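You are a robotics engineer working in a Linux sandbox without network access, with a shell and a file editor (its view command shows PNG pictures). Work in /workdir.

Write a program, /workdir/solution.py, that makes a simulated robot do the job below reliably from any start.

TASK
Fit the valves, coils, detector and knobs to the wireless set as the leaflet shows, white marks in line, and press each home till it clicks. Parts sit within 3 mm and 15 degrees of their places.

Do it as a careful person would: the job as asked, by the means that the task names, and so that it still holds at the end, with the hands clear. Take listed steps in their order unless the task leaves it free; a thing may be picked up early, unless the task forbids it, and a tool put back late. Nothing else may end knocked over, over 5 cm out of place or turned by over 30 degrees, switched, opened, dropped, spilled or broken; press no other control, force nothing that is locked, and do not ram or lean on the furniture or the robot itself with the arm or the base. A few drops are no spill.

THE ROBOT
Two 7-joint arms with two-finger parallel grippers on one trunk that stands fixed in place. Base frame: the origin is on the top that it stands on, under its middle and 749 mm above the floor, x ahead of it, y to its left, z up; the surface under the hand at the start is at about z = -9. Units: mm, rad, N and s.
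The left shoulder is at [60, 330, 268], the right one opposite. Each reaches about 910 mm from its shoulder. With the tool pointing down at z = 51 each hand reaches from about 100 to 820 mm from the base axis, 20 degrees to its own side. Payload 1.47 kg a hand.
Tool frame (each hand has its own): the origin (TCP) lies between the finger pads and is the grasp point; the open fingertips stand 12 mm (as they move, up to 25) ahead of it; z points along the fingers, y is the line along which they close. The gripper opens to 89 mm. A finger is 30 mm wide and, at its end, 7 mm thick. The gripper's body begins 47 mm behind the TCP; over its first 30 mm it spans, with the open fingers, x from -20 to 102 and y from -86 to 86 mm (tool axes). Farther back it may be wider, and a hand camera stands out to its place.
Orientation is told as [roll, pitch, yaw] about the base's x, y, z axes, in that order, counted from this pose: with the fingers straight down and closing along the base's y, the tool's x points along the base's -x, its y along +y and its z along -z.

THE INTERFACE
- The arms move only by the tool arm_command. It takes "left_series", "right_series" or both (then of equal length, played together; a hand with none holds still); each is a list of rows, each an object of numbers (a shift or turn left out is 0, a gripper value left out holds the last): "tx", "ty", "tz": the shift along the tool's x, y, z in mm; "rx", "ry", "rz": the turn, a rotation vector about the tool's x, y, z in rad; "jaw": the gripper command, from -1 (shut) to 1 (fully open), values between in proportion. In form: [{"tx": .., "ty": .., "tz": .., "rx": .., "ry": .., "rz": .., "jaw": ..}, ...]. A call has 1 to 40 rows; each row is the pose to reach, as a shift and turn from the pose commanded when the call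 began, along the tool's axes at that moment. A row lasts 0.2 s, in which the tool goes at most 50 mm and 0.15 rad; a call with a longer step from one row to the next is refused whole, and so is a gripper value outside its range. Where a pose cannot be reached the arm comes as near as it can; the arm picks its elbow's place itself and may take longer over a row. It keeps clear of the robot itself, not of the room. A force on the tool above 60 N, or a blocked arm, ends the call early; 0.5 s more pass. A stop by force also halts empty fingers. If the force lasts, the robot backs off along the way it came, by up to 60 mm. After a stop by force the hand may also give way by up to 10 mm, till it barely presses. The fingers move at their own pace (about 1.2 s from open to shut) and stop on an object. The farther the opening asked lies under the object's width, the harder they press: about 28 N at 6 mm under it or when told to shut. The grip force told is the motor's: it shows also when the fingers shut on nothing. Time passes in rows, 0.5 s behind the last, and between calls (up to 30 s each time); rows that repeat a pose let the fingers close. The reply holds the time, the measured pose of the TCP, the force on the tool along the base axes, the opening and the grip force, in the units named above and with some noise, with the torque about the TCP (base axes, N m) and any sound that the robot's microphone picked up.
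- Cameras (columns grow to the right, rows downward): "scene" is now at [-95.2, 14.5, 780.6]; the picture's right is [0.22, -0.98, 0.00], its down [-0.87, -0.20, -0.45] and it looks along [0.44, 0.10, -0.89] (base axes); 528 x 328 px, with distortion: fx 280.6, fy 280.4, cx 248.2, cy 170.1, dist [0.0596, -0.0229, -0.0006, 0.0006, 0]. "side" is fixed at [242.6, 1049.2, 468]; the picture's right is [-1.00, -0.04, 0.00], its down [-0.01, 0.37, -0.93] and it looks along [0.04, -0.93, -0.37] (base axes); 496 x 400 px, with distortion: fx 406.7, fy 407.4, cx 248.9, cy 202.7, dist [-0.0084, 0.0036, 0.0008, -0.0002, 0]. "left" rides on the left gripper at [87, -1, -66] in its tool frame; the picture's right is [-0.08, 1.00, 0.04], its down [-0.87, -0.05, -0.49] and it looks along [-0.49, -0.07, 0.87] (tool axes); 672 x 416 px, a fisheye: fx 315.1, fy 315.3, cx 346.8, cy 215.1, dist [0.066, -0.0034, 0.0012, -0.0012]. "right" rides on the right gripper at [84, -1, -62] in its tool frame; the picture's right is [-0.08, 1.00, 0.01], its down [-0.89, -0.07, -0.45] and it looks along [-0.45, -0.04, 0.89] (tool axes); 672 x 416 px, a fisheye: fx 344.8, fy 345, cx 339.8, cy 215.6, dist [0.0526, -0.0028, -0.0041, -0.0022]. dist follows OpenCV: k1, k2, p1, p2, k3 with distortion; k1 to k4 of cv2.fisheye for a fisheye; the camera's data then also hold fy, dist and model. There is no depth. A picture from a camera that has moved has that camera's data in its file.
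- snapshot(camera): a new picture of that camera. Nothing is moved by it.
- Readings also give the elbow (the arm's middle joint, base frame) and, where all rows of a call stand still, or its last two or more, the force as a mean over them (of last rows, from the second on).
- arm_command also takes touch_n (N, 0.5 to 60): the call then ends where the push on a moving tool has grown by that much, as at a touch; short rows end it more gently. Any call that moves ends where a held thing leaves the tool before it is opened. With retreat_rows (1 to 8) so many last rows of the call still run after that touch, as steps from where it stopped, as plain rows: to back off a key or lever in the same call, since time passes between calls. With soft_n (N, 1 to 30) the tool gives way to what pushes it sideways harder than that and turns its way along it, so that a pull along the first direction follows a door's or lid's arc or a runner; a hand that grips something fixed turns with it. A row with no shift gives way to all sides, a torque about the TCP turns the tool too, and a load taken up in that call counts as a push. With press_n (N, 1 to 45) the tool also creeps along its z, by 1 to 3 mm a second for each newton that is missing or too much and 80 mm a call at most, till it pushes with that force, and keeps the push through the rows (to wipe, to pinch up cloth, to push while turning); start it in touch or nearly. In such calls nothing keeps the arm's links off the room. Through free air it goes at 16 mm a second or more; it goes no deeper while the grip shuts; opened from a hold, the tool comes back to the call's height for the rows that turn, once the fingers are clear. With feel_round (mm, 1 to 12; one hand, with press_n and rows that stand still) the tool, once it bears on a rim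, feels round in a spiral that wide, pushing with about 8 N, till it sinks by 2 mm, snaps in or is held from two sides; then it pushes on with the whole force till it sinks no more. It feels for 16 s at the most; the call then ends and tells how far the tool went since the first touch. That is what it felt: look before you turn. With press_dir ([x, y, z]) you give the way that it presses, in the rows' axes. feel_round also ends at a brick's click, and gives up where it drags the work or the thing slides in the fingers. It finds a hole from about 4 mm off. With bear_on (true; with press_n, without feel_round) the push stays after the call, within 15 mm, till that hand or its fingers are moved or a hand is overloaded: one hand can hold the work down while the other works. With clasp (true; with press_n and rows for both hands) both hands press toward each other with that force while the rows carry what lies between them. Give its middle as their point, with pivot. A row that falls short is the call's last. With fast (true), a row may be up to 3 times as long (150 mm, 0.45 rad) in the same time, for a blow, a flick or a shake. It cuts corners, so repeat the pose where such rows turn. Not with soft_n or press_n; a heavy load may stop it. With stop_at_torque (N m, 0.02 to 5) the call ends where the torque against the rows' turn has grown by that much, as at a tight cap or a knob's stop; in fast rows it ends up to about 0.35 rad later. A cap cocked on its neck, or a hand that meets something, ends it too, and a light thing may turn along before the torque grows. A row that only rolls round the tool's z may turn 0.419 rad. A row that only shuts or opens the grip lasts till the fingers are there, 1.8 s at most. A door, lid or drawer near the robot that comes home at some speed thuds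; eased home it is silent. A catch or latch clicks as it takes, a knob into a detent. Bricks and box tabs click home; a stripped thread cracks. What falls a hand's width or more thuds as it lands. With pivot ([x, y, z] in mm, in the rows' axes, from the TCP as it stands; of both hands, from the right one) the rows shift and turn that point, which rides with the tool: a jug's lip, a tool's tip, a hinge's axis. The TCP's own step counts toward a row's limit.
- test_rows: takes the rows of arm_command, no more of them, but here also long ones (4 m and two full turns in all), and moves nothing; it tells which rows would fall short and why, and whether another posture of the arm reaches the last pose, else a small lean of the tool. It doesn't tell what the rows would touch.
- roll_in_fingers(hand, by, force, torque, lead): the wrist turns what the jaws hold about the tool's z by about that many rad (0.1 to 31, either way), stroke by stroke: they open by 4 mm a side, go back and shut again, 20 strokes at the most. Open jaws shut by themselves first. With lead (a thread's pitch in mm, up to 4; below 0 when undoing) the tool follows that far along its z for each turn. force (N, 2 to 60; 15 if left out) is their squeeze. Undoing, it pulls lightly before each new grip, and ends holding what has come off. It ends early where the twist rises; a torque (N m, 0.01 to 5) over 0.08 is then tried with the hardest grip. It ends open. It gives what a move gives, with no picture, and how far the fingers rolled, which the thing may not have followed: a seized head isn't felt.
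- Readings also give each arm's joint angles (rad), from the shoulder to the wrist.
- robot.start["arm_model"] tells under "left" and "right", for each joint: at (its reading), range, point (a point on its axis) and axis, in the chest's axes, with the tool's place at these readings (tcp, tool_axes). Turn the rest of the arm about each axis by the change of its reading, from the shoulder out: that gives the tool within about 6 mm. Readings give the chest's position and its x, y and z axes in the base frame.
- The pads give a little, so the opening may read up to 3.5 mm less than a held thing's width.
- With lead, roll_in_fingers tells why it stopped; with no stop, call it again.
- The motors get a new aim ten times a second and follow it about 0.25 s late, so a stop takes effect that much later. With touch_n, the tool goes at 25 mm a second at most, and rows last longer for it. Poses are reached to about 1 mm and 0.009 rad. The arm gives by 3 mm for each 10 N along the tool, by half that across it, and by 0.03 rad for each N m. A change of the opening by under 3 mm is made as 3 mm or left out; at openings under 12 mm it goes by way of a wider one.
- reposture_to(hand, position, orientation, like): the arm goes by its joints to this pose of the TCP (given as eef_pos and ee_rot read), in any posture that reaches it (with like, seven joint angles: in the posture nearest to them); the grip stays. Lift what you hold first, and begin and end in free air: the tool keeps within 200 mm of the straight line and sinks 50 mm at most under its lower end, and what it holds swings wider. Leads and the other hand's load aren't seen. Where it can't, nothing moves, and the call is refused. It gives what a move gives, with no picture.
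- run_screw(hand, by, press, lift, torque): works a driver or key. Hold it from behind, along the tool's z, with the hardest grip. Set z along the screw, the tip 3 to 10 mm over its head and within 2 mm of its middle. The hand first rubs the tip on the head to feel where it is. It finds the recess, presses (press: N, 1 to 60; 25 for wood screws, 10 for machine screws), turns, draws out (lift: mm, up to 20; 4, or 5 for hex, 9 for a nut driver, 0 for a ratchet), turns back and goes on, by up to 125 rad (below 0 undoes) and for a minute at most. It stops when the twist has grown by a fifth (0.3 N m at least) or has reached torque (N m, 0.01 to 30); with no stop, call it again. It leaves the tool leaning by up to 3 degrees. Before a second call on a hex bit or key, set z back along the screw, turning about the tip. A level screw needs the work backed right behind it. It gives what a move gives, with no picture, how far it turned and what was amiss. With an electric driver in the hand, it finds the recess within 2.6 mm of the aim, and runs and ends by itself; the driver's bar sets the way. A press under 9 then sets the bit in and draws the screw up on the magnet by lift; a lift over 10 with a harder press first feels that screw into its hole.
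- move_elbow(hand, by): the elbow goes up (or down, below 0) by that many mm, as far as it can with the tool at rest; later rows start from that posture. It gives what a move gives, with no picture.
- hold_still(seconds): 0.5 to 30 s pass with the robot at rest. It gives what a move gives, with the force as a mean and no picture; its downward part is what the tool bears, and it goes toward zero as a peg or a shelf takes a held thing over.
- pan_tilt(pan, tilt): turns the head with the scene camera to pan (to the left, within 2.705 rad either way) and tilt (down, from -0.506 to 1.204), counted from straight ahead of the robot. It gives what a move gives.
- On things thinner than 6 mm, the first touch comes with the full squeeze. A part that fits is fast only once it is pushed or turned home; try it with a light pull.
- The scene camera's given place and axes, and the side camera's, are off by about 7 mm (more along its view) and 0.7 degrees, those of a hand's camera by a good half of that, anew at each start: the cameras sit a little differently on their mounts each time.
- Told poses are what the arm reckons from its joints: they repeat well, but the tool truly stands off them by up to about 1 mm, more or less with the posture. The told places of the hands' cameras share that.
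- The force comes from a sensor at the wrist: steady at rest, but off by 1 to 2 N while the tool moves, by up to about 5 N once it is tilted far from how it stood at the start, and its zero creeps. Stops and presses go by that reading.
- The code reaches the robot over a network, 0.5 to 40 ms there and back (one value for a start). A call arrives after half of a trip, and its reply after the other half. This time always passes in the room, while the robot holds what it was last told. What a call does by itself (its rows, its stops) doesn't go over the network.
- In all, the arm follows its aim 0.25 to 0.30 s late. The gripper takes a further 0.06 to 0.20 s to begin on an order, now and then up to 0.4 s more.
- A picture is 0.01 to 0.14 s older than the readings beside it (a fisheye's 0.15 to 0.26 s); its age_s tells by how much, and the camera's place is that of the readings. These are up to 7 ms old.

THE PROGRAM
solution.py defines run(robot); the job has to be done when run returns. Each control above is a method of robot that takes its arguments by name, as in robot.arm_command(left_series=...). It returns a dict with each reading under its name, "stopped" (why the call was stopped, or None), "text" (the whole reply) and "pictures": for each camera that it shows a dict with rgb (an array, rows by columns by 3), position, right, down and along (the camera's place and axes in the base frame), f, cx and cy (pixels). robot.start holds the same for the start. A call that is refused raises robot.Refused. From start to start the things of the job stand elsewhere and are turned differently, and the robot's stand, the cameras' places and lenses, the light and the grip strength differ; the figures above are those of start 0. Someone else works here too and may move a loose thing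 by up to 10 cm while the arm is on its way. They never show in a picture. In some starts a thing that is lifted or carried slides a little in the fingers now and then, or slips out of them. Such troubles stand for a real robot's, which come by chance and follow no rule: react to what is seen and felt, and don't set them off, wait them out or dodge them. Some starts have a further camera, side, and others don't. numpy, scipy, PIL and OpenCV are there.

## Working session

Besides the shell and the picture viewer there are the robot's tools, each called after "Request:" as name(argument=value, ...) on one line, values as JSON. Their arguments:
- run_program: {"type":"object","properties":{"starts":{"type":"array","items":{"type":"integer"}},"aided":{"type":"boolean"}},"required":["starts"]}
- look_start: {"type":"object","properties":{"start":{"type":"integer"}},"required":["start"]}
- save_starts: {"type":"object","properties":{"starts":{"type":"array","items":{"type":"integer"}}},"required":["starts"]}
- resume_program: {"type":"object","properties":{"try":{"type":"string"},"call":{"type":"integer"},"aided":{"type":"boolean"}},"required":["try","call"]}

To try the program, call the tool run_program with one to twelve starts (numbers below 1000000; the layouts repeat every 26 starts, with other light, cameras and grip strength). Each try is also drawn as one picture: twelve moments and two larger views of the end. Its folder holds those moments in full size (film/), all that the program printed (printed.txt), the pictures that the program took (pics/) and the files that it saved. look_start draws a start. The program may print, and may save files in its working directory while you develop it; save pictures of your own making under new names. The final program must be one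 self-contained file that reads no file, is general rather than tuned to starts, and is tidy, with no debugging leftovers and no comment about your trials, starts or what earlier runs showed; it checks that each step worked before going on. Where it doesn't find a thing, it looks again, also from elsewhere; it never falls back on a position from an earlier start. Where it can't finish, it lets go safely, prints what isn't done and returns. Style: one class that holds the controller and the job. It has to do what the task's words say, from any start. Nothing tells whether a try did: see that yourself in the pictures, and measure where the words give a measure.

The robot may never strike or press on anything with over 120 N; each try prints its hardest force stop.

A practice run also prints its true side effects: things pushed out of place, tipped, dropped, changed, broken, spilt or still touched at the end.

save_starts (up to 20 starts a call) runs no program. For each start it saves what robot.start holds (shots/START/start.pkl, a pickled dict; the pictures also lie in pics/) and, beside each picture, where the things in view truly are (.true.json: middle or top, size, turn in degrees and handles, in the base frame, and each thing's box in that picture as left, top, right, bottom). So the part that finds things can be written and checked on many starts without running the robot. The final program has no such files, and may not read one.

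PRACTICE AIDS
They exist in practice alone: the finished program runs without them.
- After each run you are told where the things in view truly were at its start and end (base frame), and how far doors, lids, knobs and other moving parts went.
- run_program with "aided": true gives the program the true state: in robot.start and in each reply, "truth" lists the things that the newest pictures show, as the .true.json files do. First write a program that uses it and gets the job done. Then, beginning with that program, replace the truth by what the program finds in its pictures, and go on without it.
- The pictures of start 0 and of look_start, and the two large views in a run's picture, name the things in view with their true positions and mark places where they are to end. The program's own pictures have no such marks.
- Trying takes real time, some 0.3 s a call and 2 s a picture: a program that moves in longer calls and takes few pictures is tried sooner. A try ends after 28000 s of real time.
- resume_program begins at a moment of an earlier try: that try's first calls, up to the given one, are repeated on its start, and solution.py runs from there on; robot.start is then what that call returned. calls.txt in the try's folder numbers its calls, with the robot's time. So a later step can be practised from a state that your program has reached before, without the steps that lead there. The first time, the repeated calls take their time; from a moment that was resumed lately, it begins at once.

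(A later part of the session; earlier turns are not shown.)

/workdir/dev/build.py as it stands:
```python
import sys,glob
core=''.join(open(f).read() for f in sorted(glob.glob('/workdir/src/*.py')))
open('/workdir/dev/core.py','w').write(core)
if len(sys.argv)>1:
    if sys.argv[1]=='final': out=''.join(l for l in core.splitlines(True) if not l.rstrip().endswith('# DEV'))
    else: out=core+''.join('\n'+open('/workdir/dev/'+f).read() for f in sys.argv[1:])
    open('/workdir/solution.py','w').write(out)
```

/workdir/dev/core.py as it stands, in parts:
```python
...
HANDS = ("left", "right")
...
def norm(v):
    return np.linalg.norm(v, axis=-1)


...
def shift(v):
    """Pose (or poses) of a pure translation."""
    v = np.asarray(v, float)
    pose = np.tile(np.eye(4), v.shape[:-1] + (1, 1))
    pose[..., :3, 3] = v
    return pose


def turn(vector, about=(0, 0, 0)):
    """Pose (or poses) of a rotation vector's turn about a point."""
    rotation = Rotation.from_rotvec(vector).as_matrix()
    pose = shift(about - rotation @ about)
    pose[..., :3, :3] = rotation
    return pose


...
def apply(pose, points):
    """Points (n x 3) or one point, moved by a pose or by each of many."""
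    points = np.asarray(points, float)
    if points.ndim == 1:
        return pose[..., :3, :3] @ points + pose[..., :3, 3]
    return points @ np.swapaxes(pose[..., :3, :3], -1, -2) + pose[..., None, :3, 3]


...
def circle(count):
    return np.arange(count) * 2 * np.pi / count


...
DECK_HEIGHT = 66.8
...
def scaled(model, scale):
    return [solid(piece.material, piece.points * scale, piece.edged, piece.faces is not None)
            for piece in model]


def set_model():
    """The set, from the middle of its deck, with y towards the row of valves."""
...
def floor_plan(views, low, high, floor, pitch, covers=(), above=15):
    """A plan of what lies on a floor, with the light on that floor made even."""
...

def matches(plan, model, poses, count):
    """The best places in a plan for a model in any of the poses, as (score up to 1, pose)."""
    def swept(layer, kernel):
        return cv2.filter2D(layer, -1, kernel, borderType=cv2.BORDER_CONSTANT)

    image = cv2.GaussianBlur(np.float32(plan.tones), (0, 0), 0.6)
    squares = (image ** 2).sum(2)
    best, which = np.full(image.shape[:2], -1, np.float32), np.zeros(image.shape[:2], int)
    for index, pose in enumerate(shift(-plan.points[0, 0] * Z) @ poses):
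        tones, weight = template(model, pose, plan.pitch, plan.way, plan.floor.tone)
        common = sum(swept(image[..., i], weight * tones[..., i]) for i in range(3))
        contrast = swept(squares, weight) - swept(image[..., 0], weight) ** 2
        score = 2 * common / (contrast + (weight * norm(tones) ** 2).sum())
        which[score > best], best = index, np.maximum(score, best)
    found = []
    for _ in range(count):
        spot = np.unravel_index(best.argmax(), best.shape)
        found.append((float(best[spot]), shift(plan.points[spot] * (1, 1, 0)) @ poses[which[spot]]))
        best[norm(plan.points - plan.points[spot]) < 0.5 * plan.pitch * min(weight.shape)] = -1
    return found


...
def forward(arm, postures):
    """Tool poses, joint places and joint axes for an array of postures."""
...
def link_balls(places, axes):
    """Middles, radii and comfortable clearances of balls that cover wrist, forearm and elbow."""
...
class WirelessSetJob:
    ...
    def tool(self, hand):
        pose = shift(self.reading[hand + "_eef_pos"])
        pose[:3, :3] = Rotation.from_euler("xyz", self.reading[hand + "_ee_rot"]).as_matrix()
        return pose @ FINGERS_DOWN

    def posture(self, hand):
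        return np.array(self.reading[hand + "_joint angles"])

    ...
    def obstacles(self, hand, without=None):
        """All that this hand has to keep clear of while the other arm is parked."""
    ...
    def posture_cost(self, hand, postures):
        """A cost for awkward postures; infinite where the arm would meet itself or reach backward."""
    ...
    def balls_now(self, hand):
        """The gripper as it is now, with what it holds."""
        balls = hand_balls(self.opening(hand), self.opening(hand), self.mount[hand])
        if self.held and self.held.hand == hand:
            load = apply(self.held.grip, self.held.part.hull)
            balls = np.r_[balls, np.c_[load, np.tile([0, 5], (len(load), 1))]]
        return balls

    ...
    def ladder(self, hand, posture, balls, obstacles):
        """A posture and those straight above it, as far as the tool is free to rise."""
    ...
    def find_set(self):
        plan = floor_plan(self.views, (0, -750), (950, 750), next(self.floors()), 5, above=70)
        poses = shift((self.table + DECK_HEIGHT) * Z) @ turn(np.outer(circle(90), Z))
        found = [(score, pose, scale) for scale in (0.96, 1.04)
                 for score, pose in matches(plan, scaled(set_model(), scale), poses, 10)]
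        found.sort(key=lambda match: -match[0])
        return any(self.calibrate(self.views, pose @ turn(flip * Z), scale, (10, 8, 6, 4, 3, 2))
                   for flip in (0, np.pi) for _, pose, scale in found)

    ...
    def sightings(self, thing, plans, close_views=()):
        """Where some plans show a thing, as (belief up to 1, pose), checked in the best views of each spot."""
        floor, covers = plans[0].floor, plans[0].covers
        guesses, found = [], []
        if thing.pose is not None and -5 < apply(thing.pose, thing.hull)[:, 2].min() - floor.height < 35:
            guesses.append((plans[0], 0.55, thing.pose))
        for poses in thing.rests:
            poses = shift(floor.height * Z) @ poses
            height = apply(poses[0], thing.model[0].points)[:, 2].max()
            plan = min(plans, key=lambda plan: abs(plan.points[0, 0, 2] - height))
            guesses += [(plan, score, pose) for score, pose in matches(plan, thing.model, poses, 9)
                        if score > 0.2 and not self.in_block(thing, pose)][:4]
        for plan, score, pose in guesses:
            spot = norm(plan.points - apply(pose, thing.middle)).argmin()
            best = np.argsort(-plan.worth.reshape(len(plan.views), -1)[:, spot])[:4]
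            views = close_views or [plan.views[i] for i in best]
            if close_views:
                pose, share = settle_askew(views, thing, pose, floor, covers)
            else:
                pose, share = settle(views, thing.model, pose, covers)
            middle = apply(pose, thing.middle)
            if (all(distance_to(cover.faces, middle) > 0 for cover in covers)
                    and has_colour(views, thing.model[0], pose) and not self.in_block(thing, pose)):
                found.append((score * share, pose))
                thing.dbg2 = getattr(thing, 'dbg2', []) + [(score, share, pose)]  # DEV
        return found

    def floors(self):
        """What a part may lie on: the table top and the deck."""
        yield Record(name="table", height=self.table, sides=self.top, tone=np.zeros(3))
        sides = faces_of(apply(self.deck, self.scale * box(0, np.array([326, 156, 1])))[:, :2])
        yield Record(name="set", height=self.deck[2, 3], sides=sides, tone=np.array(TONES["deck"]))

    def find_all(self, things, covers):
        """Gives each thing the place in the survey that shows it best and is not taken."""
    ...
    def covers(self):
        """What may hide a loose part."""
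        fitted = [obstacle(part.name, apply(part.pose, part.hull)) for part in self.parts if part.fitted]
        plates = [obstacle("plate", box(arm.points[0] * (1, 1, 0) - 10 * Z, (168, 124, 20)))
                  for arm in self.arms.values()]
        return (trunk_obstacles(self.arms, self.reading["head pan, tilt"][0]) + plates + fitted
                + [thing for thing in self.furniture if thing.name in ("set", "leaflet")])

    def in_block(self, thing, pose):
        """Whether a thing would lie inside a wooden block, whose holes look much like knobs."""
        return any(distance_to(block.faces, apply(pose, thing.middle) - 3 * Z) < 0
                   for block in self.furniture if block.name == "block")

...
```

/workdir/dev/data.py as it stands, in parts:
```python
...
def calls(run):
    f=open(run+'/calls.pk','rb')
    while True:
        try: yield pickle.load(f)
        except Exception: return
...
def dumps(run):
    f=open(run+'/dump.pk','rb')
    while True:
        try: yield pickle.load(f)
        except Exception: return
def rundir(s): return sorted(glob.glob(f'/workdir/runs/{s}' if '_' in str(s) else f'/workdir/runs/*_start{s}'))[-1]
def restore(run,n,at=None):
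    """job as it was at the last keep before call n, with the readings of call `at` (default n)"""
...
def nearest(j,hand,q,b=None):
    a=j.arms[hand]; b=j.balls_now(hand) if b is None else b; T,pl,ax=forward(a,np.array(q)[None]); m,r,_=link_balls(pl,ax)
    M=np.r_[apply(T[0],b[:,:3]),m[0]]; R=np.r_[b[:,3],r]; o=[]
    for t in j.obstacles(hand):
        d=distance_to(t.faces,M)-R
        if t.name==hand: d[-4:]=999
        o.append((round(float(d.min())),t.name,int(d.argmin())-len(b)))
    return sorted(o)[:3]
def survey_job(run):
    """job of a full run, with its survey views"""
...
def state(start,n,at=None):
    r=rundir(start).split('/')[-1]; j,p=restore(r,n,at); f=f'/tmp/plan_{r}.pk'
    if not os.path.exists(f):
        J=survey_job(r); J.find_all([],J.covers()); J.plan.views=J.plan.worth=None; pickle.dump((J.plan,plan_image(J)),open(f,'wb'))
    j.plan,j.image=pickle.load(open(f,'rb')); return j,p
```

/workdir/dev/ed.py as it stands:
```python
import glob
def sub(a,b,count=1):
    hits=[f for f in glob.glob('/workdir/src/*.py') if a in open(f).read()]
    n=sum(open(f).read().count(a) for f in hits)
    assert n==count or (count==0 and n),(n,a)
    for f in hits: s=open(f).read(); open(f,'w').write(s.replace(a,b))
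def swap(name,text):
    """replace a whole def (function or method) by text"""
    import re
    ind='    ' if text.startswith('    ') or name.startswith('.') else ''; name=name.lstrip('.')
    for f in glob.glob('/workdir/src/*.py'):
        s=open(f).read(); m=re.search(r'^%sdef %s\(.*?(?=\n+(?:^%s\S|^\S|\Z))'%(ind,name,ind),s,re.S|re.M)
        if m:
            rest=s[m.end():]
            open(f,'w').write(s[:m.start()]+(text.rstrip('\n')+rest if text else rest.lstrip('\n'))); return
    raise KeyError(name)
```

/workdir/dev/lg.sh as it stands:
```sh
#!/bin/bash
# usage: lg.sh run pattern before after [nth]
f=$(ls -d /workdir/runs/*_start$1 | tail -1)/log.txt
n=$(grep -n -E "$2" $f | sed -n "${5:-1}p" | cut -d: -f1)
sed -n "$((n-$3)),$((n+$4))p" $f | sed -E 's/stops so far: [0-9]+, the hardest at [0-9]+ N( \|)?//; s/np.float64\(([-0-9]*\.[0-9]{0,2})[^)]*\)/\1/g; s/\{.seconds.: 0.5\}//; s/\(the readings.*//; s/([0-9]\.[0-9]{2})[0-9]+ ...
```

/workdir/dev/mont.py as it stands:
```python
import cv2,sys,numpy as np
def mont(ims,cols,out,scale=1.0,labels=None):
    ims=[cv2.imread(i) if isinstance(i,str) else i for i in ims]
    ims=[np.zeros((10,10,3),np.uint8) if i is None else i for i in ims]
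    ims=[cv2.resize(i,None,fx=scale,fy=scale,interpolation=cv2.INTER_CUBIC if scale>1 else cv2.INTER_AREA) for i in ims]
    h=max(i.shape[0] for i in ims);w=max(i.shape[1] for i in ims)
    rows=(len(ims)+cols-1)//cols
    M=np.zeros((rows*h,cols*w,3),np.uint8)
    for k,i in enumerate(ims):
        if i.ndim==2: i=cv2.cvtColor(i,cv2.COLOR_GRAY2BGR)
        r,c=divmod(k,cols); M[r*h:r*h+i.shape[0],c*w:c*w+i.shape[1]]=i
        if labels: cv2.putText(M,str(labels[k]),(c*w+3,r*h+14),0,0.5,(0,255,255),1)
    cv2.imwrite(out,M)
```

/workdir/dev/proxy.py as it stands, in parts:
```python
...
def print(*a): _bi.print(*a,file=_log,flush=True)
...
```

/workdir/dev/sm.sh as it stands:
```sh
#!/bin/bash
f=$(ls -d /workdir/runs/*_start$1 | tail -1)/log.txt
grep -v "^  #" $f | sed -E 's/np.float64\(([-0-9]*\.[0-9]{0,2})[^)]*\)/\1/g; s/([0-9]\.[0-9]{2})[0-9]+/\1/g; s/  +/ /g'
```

View /workdir/v/a.png

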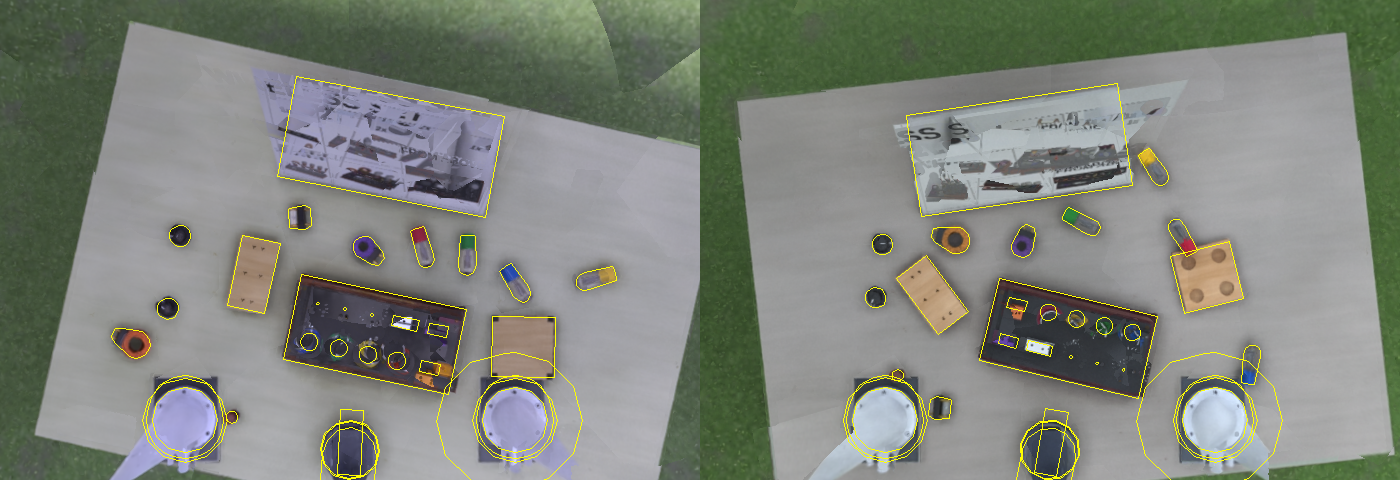

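```bash
cd /workdir/dev; cat > tmp.py <<'E'
from ed import *
sub('''def matches(plan, model, poses, count):
    """The best places in a plan for a model in any of the poses, as (score up to 1, pose)."""''','''def matches(plan, model, poses):
    """Yields the places in a plan for a model in any of the poses, best first, as (score up to 1, pose)."""''')
sub('''    found = []
    for _ in range(count):
        spot = np.unravel_index(best.argmax(), best.shape)
        found.append((float(best[spot]), shift(plan.points[spot] * (1, 1, 0)) @ poses[which[spot]]))
        best[norm(plan.points - plan.points[spot]) < 0.5 * plan.pitch * min(weight.shape)] = -1
    return found
''','''    while best.max() > 0.2:
        spot = np.unravel_index(best.argmax(), best.shape)
        yield float(best[spot]), shift(plan.points[spot] * (1, 1, 0)) @ poses[which[spot]]
        best[norm(plan.points - plan.points[spot]) < 0.5 * plan.pitch * min(weight.shape)] = -1
''')
sub("for score, pose in matches(plan, scaled(set_model(), scale), poses, 10)]","for score, pose in itertools.islice(matches(plan, scaled(set_model(), scale), poses), 10)]")
sub('''            guesses += [(plan, score, pose) for score, pose in matches(plan, thing.model, poses, 9)
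                        if score > 0.2 and not self.in_block(thing, pose)][:4]
''','''            guesses += itertools.islice(((plan, score, pose) for score, pose in matches(plan, thing.model, poses)
                                         if not self.in_block(thing, pose)), 4 if len(plan.views) == 1 else 10)
''')
E
python3 tmp.py; python3 build.py; cat t4c.py; cat > tsurvey.py <<'E'
from data import *
def one(run):
    run=run.split('/')[-1]
    try: j=survey_job(run)
    except Exception as e: return run+' no data'
    n=[d for d in dumps(rundir(run)) if d[0]=='keep'][0][1]; T=[]
    for i,(nm,kw,r) in enumerate(calls(rundir(run))):
        if i>n: break
        if isinstance(r,dict): T+=r.get('truth') or []
    j.views=j.views[:22]; t0=time.time(); o=[]
    pl=floor_plan(j.views[:16], (0, -750), (950, 750), next(j.floors()), 5, above=70)
    s=next(matches(pl,scaled(set_model(),j.scale),shift((j.table + DECK_HEIGHT) * Z) @ turn(np.outer(circle(90), Z))),[0])[0]
    for p in j.parts: p.pose=None
    j.find_all(j.parts,j.covers()); worst=9
    for p in j.parts:
        C=np.array([t['centre'] for t in T if t['name']==p.name])
        if not len(C): continue
        d=999 if p.pose is None else norm(C-apply(p.pose,p.middle)).min()
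        if d>10: o.append(f'{p.name} {d:.0f}')
        good=max([b for b,m,t in getattr(p,'dbg',[]) if norm(C-m).min()<10],default=0); bad=max([b for b,m,t in getattr(p,'dbg',[]) if norm(C-m).min()>30 and not t],default=0)
        if good-bad<.15: o.append(f'({p.name} {good:.2f} {bad:.2f})')
    return f'{run} L{int(run.split("start")[1])%26} set {s:.2f} t{time.time()-t0:.0f} '+', '.join(o)
R=sorted(sum([glob.glob('/workdir/runs/'+g) for g in sys.argv[1:]],[]))
for l in Pool(2).imap(one,R): print(l,flush=True)
E
OMP_NUM_THREADS=1 timeout 570 python3 tsurvey.py '023_*' '021_*' '017_*' 015_start149
```

```text
from data import *
def one(run):
    D,j=cal_job(run); t2=time.time()
    P=j.parts; j.parts=[]
    for b in make_blocks(j.scale):
        j.find_all([b],j.covers()+j.furniture[-1:])
        if b.pose is not None: j.furniture.append(obstacle('block',apply(b.pose,b.hull)))
        if b.pose is None or min(norm(apply(b.pose,b.middle)-t['centre']) for k,t in D.truth.items() if 'block' in k)>8: print(run[-3:],b.name,'off')
    j.parts=P; j.find_all(j.parts,j.covers()); o=[]
    for p in j.parts:
        T=[np.array(t['centre']) for k,t in D.truth.items() if k.startswith(p.name)]
        good=max([b for b,c,tk in p.dbg if min(norm(c-x) for x in T)<12]+[0]); bad=max([b for b,c,tk in p.dbg if min(norm(c-x) for x in T)>=12 and not tk]+[0])
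        e=99 if p.pose is None else min(norm(apply(p.pose,p.middle)-x) for x in T)
        o.append(f"{good*100:.0f}/{bad*100:.0f}"+(f"[{p.name} {e:.0f}]" if e>4.5 else '')+('(tipped)' if p.kind=='knob' and p.pose is not None and not stands(p) else ''))
    return f"{run[-3:]} {' '.join(o)}"
print('\n'.join(Pool(2).imap(one,[r for r in SURVEYS if len(sys.argv)<2 or r[-3:] in sys.argv])))
015_start149 L19 set 0.74 t25 
017_start182 L0 set 0.70 t25 (yellow valve 0.70 0.56)
017_start183 L1 set 0.74 t25 
017_start185 L3 set 0.75 t25 
017_start186 L4 set 0.77 t25 (green valve 0.67 0.59)
017_start188 L6 set 0.68 t25 
017_start190 L8 set 0.52 t25 red valve 38, (red valve 0.59 0.61), (yellow valve 0.55 0.53)
017_start192 L10 set 0.56 t26 
017_start193 L11 set 0.75 t24 
017_start195 L13 set 0.73 t24 (blue valve 0.58 0.52)
017_start199 L17 set 0.73 t25 
017_start200 L18 set 0.66 t24 (green valve 0.42 0.28), (blue valve 0.63 0.55)
017_start201 L19 set 0.66 t24 
021_start232 L24 set 0.73 t24 
021_start233 L25 set 0.76 t25 
021_start235 L1 set 0.64 t24 
021_start236 L2 set 0.67 t24 (green valve 0.58 0.43)
021_start237 L3 set 0.74 t24 
021_start240 L6 set 0.65 t26 
021_start242 L8 set 0.51 t25 (red valve 0.56 0.55), (yellow valve 0.64 0.50)
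021_start244 L10 set 0.56 t26 
021_start247 L13 set 0.73 t25 
021_start253 L19 set 0.77 t24 
021_start255 L21 set 0.69 t25 
021_start257 L23 set 0.62 t25 (red valve 0.58 0.45)
023_start258 L24 set 0.72 t25 
023_start266 L6 set 0.63 t25 (crystal detector 0.27 0.19)
023_start268 L8 set 0.69 t25 
023_start270 L10 set 0.66 t26 
023_start276 L16 set 0.73 t26 (yellow valve 0.74 0.62)
023_start277 L17 set 0.72 t26 
023_start279 L19 set 0.74 t25 
023_start281 L21 set 0.74 t25 
023_start282 L22 set 0.52 t26 
023_start284 L24 set 0.72 t26 
023_start296 L10 set 0.69 t26 
023_start305 L19 set 0.73 t24 (red valve 0.53 0.44)
```

```bash
cd /workdir/dev; ls -la ../runs/023_start268; tail -12 ../runs/023_start268/log.txt | cut -c1-200; grep -E "TROUBLE|drag|rake|VERD" ../runs/023_start268/log.txt; ./sm.sh 270 | grep -E "blue valve" | cut -c1-200; ./lg.sh 270 "rake blue" 4 3 1;  ./lg.sh 270 "drag blue" 4 3 1; ./lg.sh 270 "rake blue" 4 3 2
```

```text
total 33816
drwxr-xr-x   4 agent agent     4096 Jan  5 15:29 .
drwxr-xr-x 107 agent agent     4096 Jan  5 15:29 ..
drwxr-xr-x   2 agent agent    32768 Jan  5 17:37 .link
-rw-r--r--   1 agent agent 34160644 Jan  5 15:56 calls.pk
-rw-r--r--   1 agent agent   236546 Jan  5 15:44 dump.pk
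-rw-r--r--   1 agent agent    53238 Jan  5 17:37 log.txt
drwxr-xr-x   2 agent agent     4096 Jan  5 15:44 pics
-rw-r--r--   1 agent agent     1594 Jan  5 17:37 printed.txt
-rw-r--r--   1 agent agent   104839 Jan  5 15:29 solution.py
  File "solution.py", line 1994, in run
    try: j.run(); verdict(j)
         ~~~~~^^
  File "solution.py", line 1917, in run
    self.fit_part(part)
    ~~~~~~~~~~~~~^^^^^^
  File "solution.py", line 1901, in fit_part
    assert self.troubles < 14, "stuck"  # DEV
           ^^^^^^^^^^^^^^^^^^
AssertionError: stuck

real 7646 cpu 6587
  #461 drag/touch/set_jaw l t640.7 p[107.4, 719.8, 401.3] F[-0.5, -0.1, 0.2] w0.0 g19.6   cpu 5.6
drag yellow valve [  20. -149.    0.] [-0.29 -0.17 -0.94]
  #472 drag/move/follow l t667.4 p[110.4, -182.1, 51.1] F[-0.5, 2.6, 6.5] w0.0 g19.1 {'press_n': 5} 
TROUBLE yellow valve no hand can look round
TROUBLE yellow valve no hand can look round
TROUBLE yellow valve no hand can look round
TROUBLE yellow valve no hand can look round
TROUBLE yellow valve no hand can look round
TROUBLE yellow valve no hand can look round
TROUBLE yellow valve no hand can look round
TROUBLE yellow valve no hand can look round
TROUBLE yellow valve no hand can look round
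TROUBLE yellow valve no hand can look round
TROUBLE yellow valve no hand can look round
TROUBLE yellow valve no hand can look round
TROUBLE yellow valve no hand can look round
TROUBLE yellow valve no hand can look round
spot blue valve [(0.78, 1, 0.05), (0.47, 1, 0.05), (0.36, 55, 0.05)]
rake blue valve [ 0. -40. 0.] [ 0.84 0.15 -0.52]
spot blue valve [(0.78, 6, 0.05), (0.45, 6, 0.05), (0.38, 56, 0.05)]
drag blue valve [-19. 23. 0.] [ 0.64 0. -0.77]
spot blue valve [(0.81, 1, 0.05), (0.48, 1, 0.05), (0.26, 56, 0.05)]
rake blue valve [-11. -38. 0.] [ 0.84 0.15 -0.52]
spot blue valve [(0.8, 15, 0.05), (0.25, 64, 0.05), (0.23, 45, 1.0)]
PLAN blue valve right False 10.9 (40, 4.6) [ 934.62 -318.54 8.55] [ 684. -316. -5.67]
GOAL blue valve False 6.3 [ 684. -316. -5.67]
spot blue valve [(0.48, 1, 1.0), (0.41, 1, 1.0), (0.11, 37, 0.05)]
PLAN blue valve right True 0.3 (0, 0.0) [ 685.05 -316.78 -5.7 ] [ 456.76 -330.35 64.61]
GOAL blue valve True 0.3 [ 456.76 -330.35 64.61]
PRESS blue valve [-0.97 -0.47 8.43] 0.93
  #851 travel/<genexpr>/swing r t1281.9 p[903.4, -178.6, 81.3] F[-0.4, 1.0, 1.6] w0.0 g21.0  
  #852 touch/move/follow r t1283.4 p[903.1, -177.8, 55.9] F[0.0, 0.9, 1.5] w0.0 g21.1 {'touch_n': 4} 
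  #853 touch/move/follow r t1286.1 p[903.0, -177.4, 28.7] F[0.0, 0.9, 1.5] w0.0 g20.5 {'touch_n': 3} 
  #854 touch/move/follow r t1288.2 p[903.6, -177.6, 19.0] F[-0.7, 1.2, 3.5] w0.0 g20.4 {'touch_n': 3} 
rake blue valve [  0. -40.   0.] [ 0.84  0.15 -0.52]
  #855 drag/move/follow r t1290.7 p[903.6, -218.4, 19.2] F[-0.6, 1.2, 2.3] w0.0 g20.2 {'press_n': 3} 
  #856 rise/move/follow r t1291.7 p[903.5, -217.4, 73.1] F[-0.1, 1.2, 1.2] w0.0 g21.2  
  #857 travel/<genexpr>/swing r t1293.6 p[848.3, -259.1, 170.8] F[-0.1, 0.6, 1.3] w0.0 g20.8  
  #865 travel/<genexpr>/swing r t1312.7 p[908.3, -257.7, 115.6] F[-0.3, 0.7, 1.4] w0.0 g20.9  
  #866 touch/move/follow r t1314.3 p[908.8, -257.5, 89.9] F[-0.2, 0.6, 1.4] w0.0 g21.1 {'touch_n': 4} 
  #867 touch/move/follow r t1317.0 p[908.9, -257.4, 62.8] F[0.1, 0.7, 1.4] w0.0 g20.9 {'touch_n': 3} 
  #868 touch/move/follow r t1318.9 p[909.3, -257.1, 58.1] F[-0.2, 0.5, 2.2] w0.0 g20.8 {'touch_n': 3} stopped in row 7 (right hand): TOUCH
drag blue valve [-19.  23.   0.] [ 0.64  0.   -0.77]
  #869 drag/move/follow r t1321.0 p[890.3, -234.5, 57.8] F[-0.1, -0.1, 4.8] w0.0 g20.6 {'press_n': 5} 
  #870 rise/move/follow r t1322.0 p[889.7, -234.0, 110.6] F[0.1, 1.0, 1.7] w0.0 g20.9  
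  #871 travel/<genexpr>/swing r t1323.7 p[836.9, -249.6, 132.8] F[-0.1, 0.6, 1.1] w0.0 g20.1  
  #881 travel/move/follow r t1347.9 p[910.4, -189.6, 82.0] F[0.0, 1.1, 1.7] w0.0 g20.7  
  #882 touch/move/follow r t1349.4 p[911.1, -190.2, 57.7] F[-0.1, 0.8, 1.5] w0.0 g21.0 {'touch_n': 4} 
  #883 touch/move/follow r t1352.3 p[910.6, -190.3, 29.2] F[0.3, 1.0, 1.7] w0.0 g20.8 {'touch_n': 3} 
  #884 touch/move/follow r t1354.4 p[910.6, -190.1, 19.9] F[-0.2, 1.0, 1.2] w0.0 g20.5 {'touch_n': 3} the right forearm leant on something, up to 7 N
rake blue valve [-11. -38.   0.] [ 0.84  0.15 -0.52]
  #885 drag/move/follow r t1356.9 p[899.2, -229.5, 18.9] F[0.7, 1.3, 2.5] w0.0 g20.3 {'press_n': 3} the right forearm leant on something, up to 7 N
  #886 rise/move/follow r t1357.8 p[898.6, -228.9, 74.1] F[0.0, 1.3, 1.5] w0.0 g21.2  
  #887 travel/<genexpr>/swing r t1359.5 p[825.0, -290.2, 133.1] F[0.0, 1.0, 1.3] w0.0 g21.2  
```

```bash
cd /workdir/dev; ./sm.sh 277 | grep -E "orange coil" | cut -c1-200; ./lg.sh 277 "orange coil the left arm stopped" 12 4 1; ./lg.sh 270 "small knob the fingers missed" 14 1; python3 -c "
from data import *
j,p=state('023_start277',100); cv2.imwrite('../v/a.png',j.image)"
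```

```text
spot orange coil [(0.7, 0, -0.02), (0.46, 0, -0.02), (0.03, 44, 1.0)]
drag orange coil [-23. -20. 0.] [-0.3 -0.17 -0.94]
spot orange coil [(0.8, 1, -0.02), (0.5, 1, -0.02), (-0.02, 138, 0.94)]
drag orange coil [-27. -54. 0.] [-0.33 0.33 -0.88]
spot orange coil [(0.67, 3, -0.02), (0.48, 3, -0.02), (0.03, 47, 1.0)]
PLAN orange coil left False 16.4 (120, 2.1) [ 100.48 -122.35 6.17] [228. 338.78 6.17]
GOAL orange coil False 13.7 [228. 277.22 6.17]
TROUBLE orange coil the left arm stopped (left hand): the held thing left the tool; the commanded pose is now 
spot orange coil [(0.64, 69, -0.02), (0.04, 91, 0.97), (0.04, 68, 1.0)]
drag orange coil [ 1. -30. -0.] [-0.3 -0.17 -0.94]
spot orange coil [(0.62, 3, -0.02), (0.36, 3, -0.02), (0.03, 90, 1.0)]
rake orange coil [-28. -28. -0.] [-0.3 -0.18 -0.94]
spot orange coil [(0.83, 10, -0.02), (0.17, 6, -0.02), (-0.03, 35, -0.02)]
drag orange coil [ 17. -58. -0.] [-0.34 0.01 -0.94]
spot orange coil [(0.83, 1, -0.02), (0.49, 1, -0.02)]
PLAN orange coil right True 11.8 (55, 8.8) [ 117.89 -143.46 6.18] [285.81 -47.27 80.57]
GOAL orange coil True 3.0 [285.81 -47.27 80.57]
PRESS orange coil [-2.25 -2.62 21.27] -0.36
  both 0.89 (0.10, 0.00) low 0.02 [ 0.    1.   -0.02] OFF [ 0.97 -0.18  0.55] yaw 0.6 tilt 91
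  #527 take/move/follow l t885.7 p[61.1, -102.9, 59.1] F[0.3, -0.2, 0.6] w70.8 g0.0  
  #528 take/move/follow l t887.6 p[60.9, -103.3, 24.0] F[0.3, -0.4, 0.4] w70.8 g0.2 {'touch_n': 7} 
  #529 next_step/take/set_jaw l t889.8 p[60.9, -103.2, 24.2] F[0.3, -0.2, 0.5] w61.2 g24.7  
  #530 rise/move/follow l t891.4 p[60.3, -102.9, 79.4] F[0.2, -0.4, -0.2] w61.2 g25.7  
  #531 next_step/take/look l t892.4 p[60.4, -102.8, 79.0] F[0.2, -0.4, -0.2] w61.2 g25.0  
  #532 next_step/take/look snap left
in hand 0.91  1.16
grip [-0.06  1.06 -0.07] [-0.  0.  0.] OFF [0.76 0.61 0.53] yaw 0.6 tilt 91
GOAL orange coil False 13.7 [228.   277.22   6.17]
  #533 rise/move/follow l t895.6 p[61.5, -102.7, 199.2] F[0.2, 0.0, 0.1] w58.1 g1.1   cpu 2.0
  #534 travel/<genexpr>/swing l t896.1 p[61.6, -103.2, 199.7] F[0.3, -0.3, 0.5] w52.8 g0.0  stopped (left hand): the held thing left the tool; the commanded pose is now the measured one
TROUBLE orange coil the left arm stopped (left hand): the held thing left the tool; the commanded pose is now 
  #535 back_off/let_go/set_jaw l t897.5 p[61.6, -103.2, 199.6] F[0.2, -0.3, 0.5] w70.8 g0.1  
  #536 rise/move/follow l t899.1 p[61.8, -102.8, 254.3] F[0.2, -0.1, 0.2] w70.8 g0.1  
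  #537 travel/<genexpr>/swing l t901.7 p[131.8, -93.6, 233.8] F[0.2, 0.0, 0.3] w70.8 g0.0   cpu 1.6
  #538 travel/move/follow l t903.3 p[130.8, -92.9, 114.1] F[0.3, -0.2, 0.5] w70.8 g0.1  
PLAN small knob right True 0.6 (15, 0.0) [165.17 163.16  -5.68] [ 436.31 -227.43   65.66]
  #186 next_step/take/set_jaw r t284.3 p[207.9, 177.5, 135.5] F[0.1, -0.1, -0.5] w33.9 g0.1   cpu 3.5
  #187 rise/move/follow r t286.3 p[209.2, 178.1, 376.1] F[-0.1, 0.2, -0.9] w33.9 g0.1  
  #188 travel/<genexpr>/swing r t287.9 p[551.2, -95.8, 334.8] F[0.6, 0.3, -0.7] w33.9 g0.1  
  #189 travel/<genexpr>/swing r t290.0 p[169.1, 162.0, 161.0] F[0.0, -0.2, -0.3] w33.9 g0.0  
  #190 travel/move/follow r t291.4 p[169.8, 163.3, 81.4] F[-0.9, 0.2, -0.3] w33.9 g0.0  
  #191 next_step/take/look r t292.4 p[170.5, 162.8, 82.0] F[0.0, -0.1, -0.3] w33.9 g0.1  
  #192 next_step/take/look snap right
confirm 0.86 (0.87, 0.11)
  both 0.82 (0.21, 0.00) low -0.00 [0. 0. 1.] OFF [-0.26 -0.56  0.64] yaw -18.6 tilt 0
  #193 take/move/follow r t293.4 p[169.1, 162.3, 60.5] F[-0.1, -0.1, -0.3] w33.9 g0.0  
  #194 take/move/follow r t295.3 p[169.8, 162.4, 26.1] F[0.0, -0.1, 0.0] w33.9 g0.0 {'touch_n': 7} 
  #195 next_step/take/set_jaw r t296.6 p[169.6, 162.3, 26.0] F[-0.1, -0.1, -0.3] w16.0 g0.1  
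  #196 next_step/take/set_jaw r t298.0 p[169.6, 162.3, 25.9] F[-0.1, -0.1, -0.3] w33.9 g0.0  
TROUBLE small knob the fingers missed it
  #197 rise/move/follow r t299.3 p[169.7, 162.0, 66.0] F[-0.1, -0.3, -0.4] w33.9 g0.1  Traceback (most recent call last):
  File "<string>", line 3, in <module>
    j,p=state('023_start277',100); cv2.imwrite('../v/a.png',j.image)
        ~~~~~^^^^^^^^^^^^^^^^^^^^
  File "/workdir/dev/data.py", line 113, in state
    r=rundir(start).split('/')[-1]; j,p=restore(r,n,at); f=f'/tmp/plan_{r}.pk'
                                        ~~~~~~~^^^^^^^^
  File "/workdir/dev/data.py", line 73, in restore
    run=rundir(run); k=[d for d in dumps(run) if d[0]=='keep' and d[1]<=n][-1]; last=None
                       ~~~~~~~~~~~~~~~~~~~~~~~~~~~~~~~~~~~~~~~~~~~~~~~~~~~^^^^
IndexError: list index out of range
```

View /workdir/v/a.png

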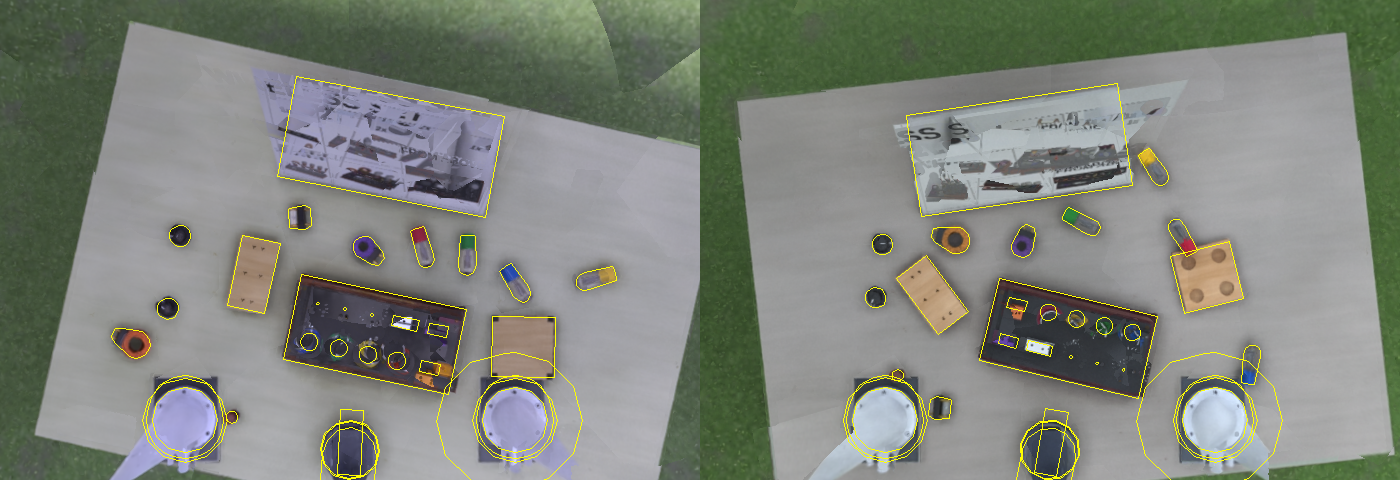

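```bash
cd /workdir/dev; rm -f ../v/a.png; ./lg.sh 268 "no hand can look" 18 0 1; cat > tmp.py <<'E'
from data import *
j,p=state('023_start268',475)
for h in HANDS: print(h,j.posture(h),j.tool(h)[:3,3],nearest(j,h,j.posture(h)),j.posture_cost(h,j.posture(h)[None]))
h='left'; O=j.obstacles(h); b=j.balls_now(h)
for q in j.ladder(h,j.posture(h),b,O): print(q,nearest(j,h,q),j.posture_cost(h,q[None]))
print(forward(j.arms[h],j.posture(h)[None])[1],j.reading['head pan, tilt'])
E
OMP_NUM_THREADS=1 python3 tmp.py
```

```text
  #459 spot/look_at/look r t632.3 p[199.8, -40.8, 84.8] F[0.2, -0.3, 0.1] w46.8 g0.1  
  #460 spot/look_at/look snap right
spot yellow valve [(0.42, 0, 0.05), (0.39, 40, 0.99), (0.34, 5, 0.05)]
located OFF [0.81 0.28 0.07] yaw -28.6 tilt 87
  #461 drag/touch/set_jaw l t640.7 p[107.4, 719.8, 401.3] F[-0.5, -0.1, 0.2] w0.0 g19.6   cpu 5.6
  #462 rise/move/follow r t641.6 p[199.7, -40.5, 124.8] F[0.0, -0.2, -0.1] w46.8 g0.0  
  #463 <genexpr>/swing/swing r t643.7 p[422.6, -390.7, 239.9] F[0.3, -0.3, -0.4] w46.8 g0.0  
  #464 travel/<genexpr>/swing r t646.4 p[107.8, -719.9, 401.2] F[0.2, -0.1, -0.2] w46.8 g0.0  
  #465 swing/swing/swing l t648.5 p[375.9, 564.6, 348.8] F[-0.6, 0.0, 0.4] w0.0 g19.5  
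  #466 <genexpr>/swing/swing l t649.7 p[449.7, 276.6, 292.5] F[-0.1, -0.4, 0.1] w0.0 g20.2  
  #467 travel/<genexpr>/swing l t652.3 p[91.3, -33.6, 153.3] F[-0.4, 0.0, 0.3] w0.0 g20.0  
  #468 travel/move/follow l t653.3 p[89.4, -32.9, 112.9] F[-0.4, 0.2, 0.4] w0.0 g19.5  
  #469 touch/move/follow l t654.8 p[90.5, -33.5, 88.7] F[-0.5, 0.1, 0.4] w0.0 g19.6 {'touch_n': 4} 
  #470 touch/move/follow l t657.5 p[90.4, -33.5, 60.9] F[-0.4, -0.2, 0.5] w0.0 g19.9 {'touch_n': 3} 
  #471 touch/move/follow l t659.9 p[90.7, -33.7, 51.4] F[-0.6, 0.1, 0.6] w0.0 g19.3 {'touch_n': 3} stopped in row 8 (left hand): TOUCH
drag yellow valve [  20. -149.    0.] [-0.29 -0.17 -0.94]
  #472 drag/move/follow l t667.4 p[110.4, -182.1, 51.1] F[-0.5, 2.6, 6.5] w0.0 g19.1 {'press_n': 5} 
  #473 rise/move/follow l t668.4 p[110.2, -181.3, 104.3] F[-0.4, -0.1, 0.1] w0.0 g19.5  
TROUBLE yellow valve no hand can look round
left [0.66 0.16 0.73 2.08 0.29 0.85 0.14] [ 110.8 -181.7  184.4] [(-18, 'right', -2), (35, 'right', -2), (40, 'right', -2)] [0.17]
right [-1.48 -0.25  0.02  1.81  0.01  1.59 -2.08] [ 107.9 -720.   401.3] [(163, 'post', 6), (210, 'post', 7), (236, 'post', 7)] [0.]
[0.66 0.16 0.73 2.08 0.29 0.85 0.14] [(-18, 'right', -2), (35, 'right', -2), (40, 'right', -2)] [0.17]
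[[[  59.9   330.    267.8 ]
  [  59.9   330.    267.8 ]
  [  97.32  301.14  557.  ]
  [ 106.5   249.81  550.69]
  [ 153.17  -69.63  412.51]
  [ 153.17  -69.63  412.51]
  [ 153.65 -156.22  324.77]]] [0.45, 1.115]
```

```bash
cd /workdir/dev; grep -h -o -E "the (left|right) [a-z ]+ (leant|struck|touched|brushed)[a-z ]*, up to [0-9]+ N" ../runs/0[12]*/log.txt | sort | uniq -c; grep -l -E "leant|struck" ../runs/0[12]*/log.txt;  cat > tmp.py <<'E'
from data import *
import re
for run in '023_start270','021_start244':
  L=[int(l.split()[0][1:]) for l in open(rundir(run)+'/log.txt') if 'leant' in l and l.startswith('  #')]
  for n in L[:3]+([854] if '270' in run else []):
    j,p=restore(run,n); h='right'; q=j.posture(h); T,pl,ax=forward(j.arms[h],q[None])
    print(n,q,nearest(j,h,q)); print(link_balls(pl,ax)[0][0].round().tolist(), pl[0,3:].round().tolist(), ax[0,4])
    print([(x.name,apply(x.pose,x.hull[:,2].max()*Z).round()) for x in j.parts[5:9]])
E
OMP_NUM_THREADS=1 python3 tmp.py
```

```text
      2 the right forearm leant on something, up to 7 N
      1 the right wrist leant on something, up to 11 N
      1 the right wrist leant on something, up to 12 N
../runs/021_start244/log.txt
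../runs/023_start270/log.txt
884 [ 0.02  1.57  0.23  0.57 -0.98 -0.02  0.36] [(-4, 'blue valve', -17), (2, 'green valve', 3), (2, 'set', 2)]
[[667.0, -259.0, 80.0], [697.0, -303.0, 116.0], [623.0, -290.0, 135.0], [565.0, -300.0, 172.0], [506.0, -309.0, 209.0], [413.0, -314.0, 223.0], [353.0, -313.0, 216.0], [206.0, -322.0, 242.0]] [[353.0, -313.0, 216.0], [682.0, -281.0, 98.0], [682.0, -281.0, 98.0], [785.0, -213.0, 97.0]] [ 0.84  0.13 -0.53]
[('orange coil', array([ 643., -137.,  152.])), ('red valve', array([ 593., -190.,  152.])), ('yellow valve', array([ 547., -236.,  152.])), ('green valve', array([ 502., -283.,  152.]))]
885 [-0.01  1.46  0.03  0.75 -1.05 -0.16  0.58] [(-16, 'blue valve', -38), (17, 'set', 2), (25, 'green valve', 3)]
[[663.0, -313.0, 86.0], [695.0, -346.0, 130.0], [623.0, -330.0, 150.0], [566.0, -331.0, 191.0], [510.0, -332.0, 233.0], [417.0, -332.0, 253.0], [357.0, -331.0, 249.0], [209.0, -331.0, 259.0]] [[357.0, -331.0, 249.0], [679.0, -330.0, 108.0], [679.0, -330.0, 108.0], [773.0, -251.0, 97.0]] [ 0.81  0.01 -0.59]
[('orange coil', array([ 643., -137.,  152.])), ('red valve', array([ 593., -190.,  152.])), ('yellow valve', array([ 547., -236.,  152.])), ('green valve', array([ 502., -283.,  152.]))]
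854 [ 0.06  1.52  0.08  0.64 -0.98 -0.07  0.51] [(-1, 'yellow valve', 3), (0, 'set', 0), (2, 'set', 2)]
[[665.0, -257.0, 84.0], [697.0, -294.0, 125.0], [623.0, -282.0, 143.0], [565.0, -289.0, 182.0], [507.0, -296.0, 221.0], [414.0, -304.0, 237.0], [355.0, -307.0, 231.0], [207.0, -319.0, 249.0]] [[355.0, -307.0, 231.0], [681.0, -275.0, 104.0], [681.0, -275.0, 104.0], [778.0, -200.0, 97.0]] [ 0.83  0.1  -0.56]
[('orange coil', array([ 643., -137.,  152.])), ('red valve', array([ 593., -190.,  152.])), ('yellow valve', array([ 547., -236.,  152.])), ('green valve', array([ 502., -283.,  152.]))]
792 [ 0.25  0.93 -0.29  1.74 -0.25 -0.3  -2.18] [(-22, 'green valve', 0), (-13, 'yellow valve', 0), (4, 'set', 0)]
[[546.0, -294.0, 135.0], [564.0, -351.0, 157.0], [521.0, -311.0, 206.0], [487.0, -299.0, 266.0], [453.0, -288.0, 326.0], [377.0, -280.0, 382.0], [320.0, -279.0, 403.0], [190.0, -304.0, 336.0]] [[320.0, -279.0, 403.0], [555.0, -323.0, 146.0], [555.0, -323.0, 146.0], [673.0, -293.0, 125.0]] [ 0.49 -0.17 -0.86]
[('orange coil', array([ 643., -138.,  151.])), ('red valve', array([ 593., -190.,  151.])), ('yellow valve', array([ 547., -237.,  151.])), ('green valve', array([ 502., -284.,  151.]))]
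793 [ 0.23  0.79 -0.26  1.79 -0.3  -0.21 -2.18] [(3, 'green valve', 0), (10, 'yellow valve', 0), (24, 'set', -2)]
[[545.0, -294.0, 188.0], [564.0, -352.0, 209.0], [516.0, -314.0, 256.0], [477.0, -305.0, 314.0], [438.0, -296.0, 371.0], [358.0, -289.0, 421.0], [301.0, -288.0, 439.0], [180.0, -309.0, 353.0]] [[301.0, -288.0, 439.0], [554.0, -323.0, 198.0], [554.0, -323.0, 198.0], [672.0, -294.0, 176.0]] [ 0.55 -0.13 -0.82]
[('orange coil', array([ 643., -138.,  151.])), ('red valve', array([ 593., -190.,  151.])), ('yellow valve', array([ 547., -237.,  151.])), ('green valve', array([ 502., -284.,  151.]))]
```

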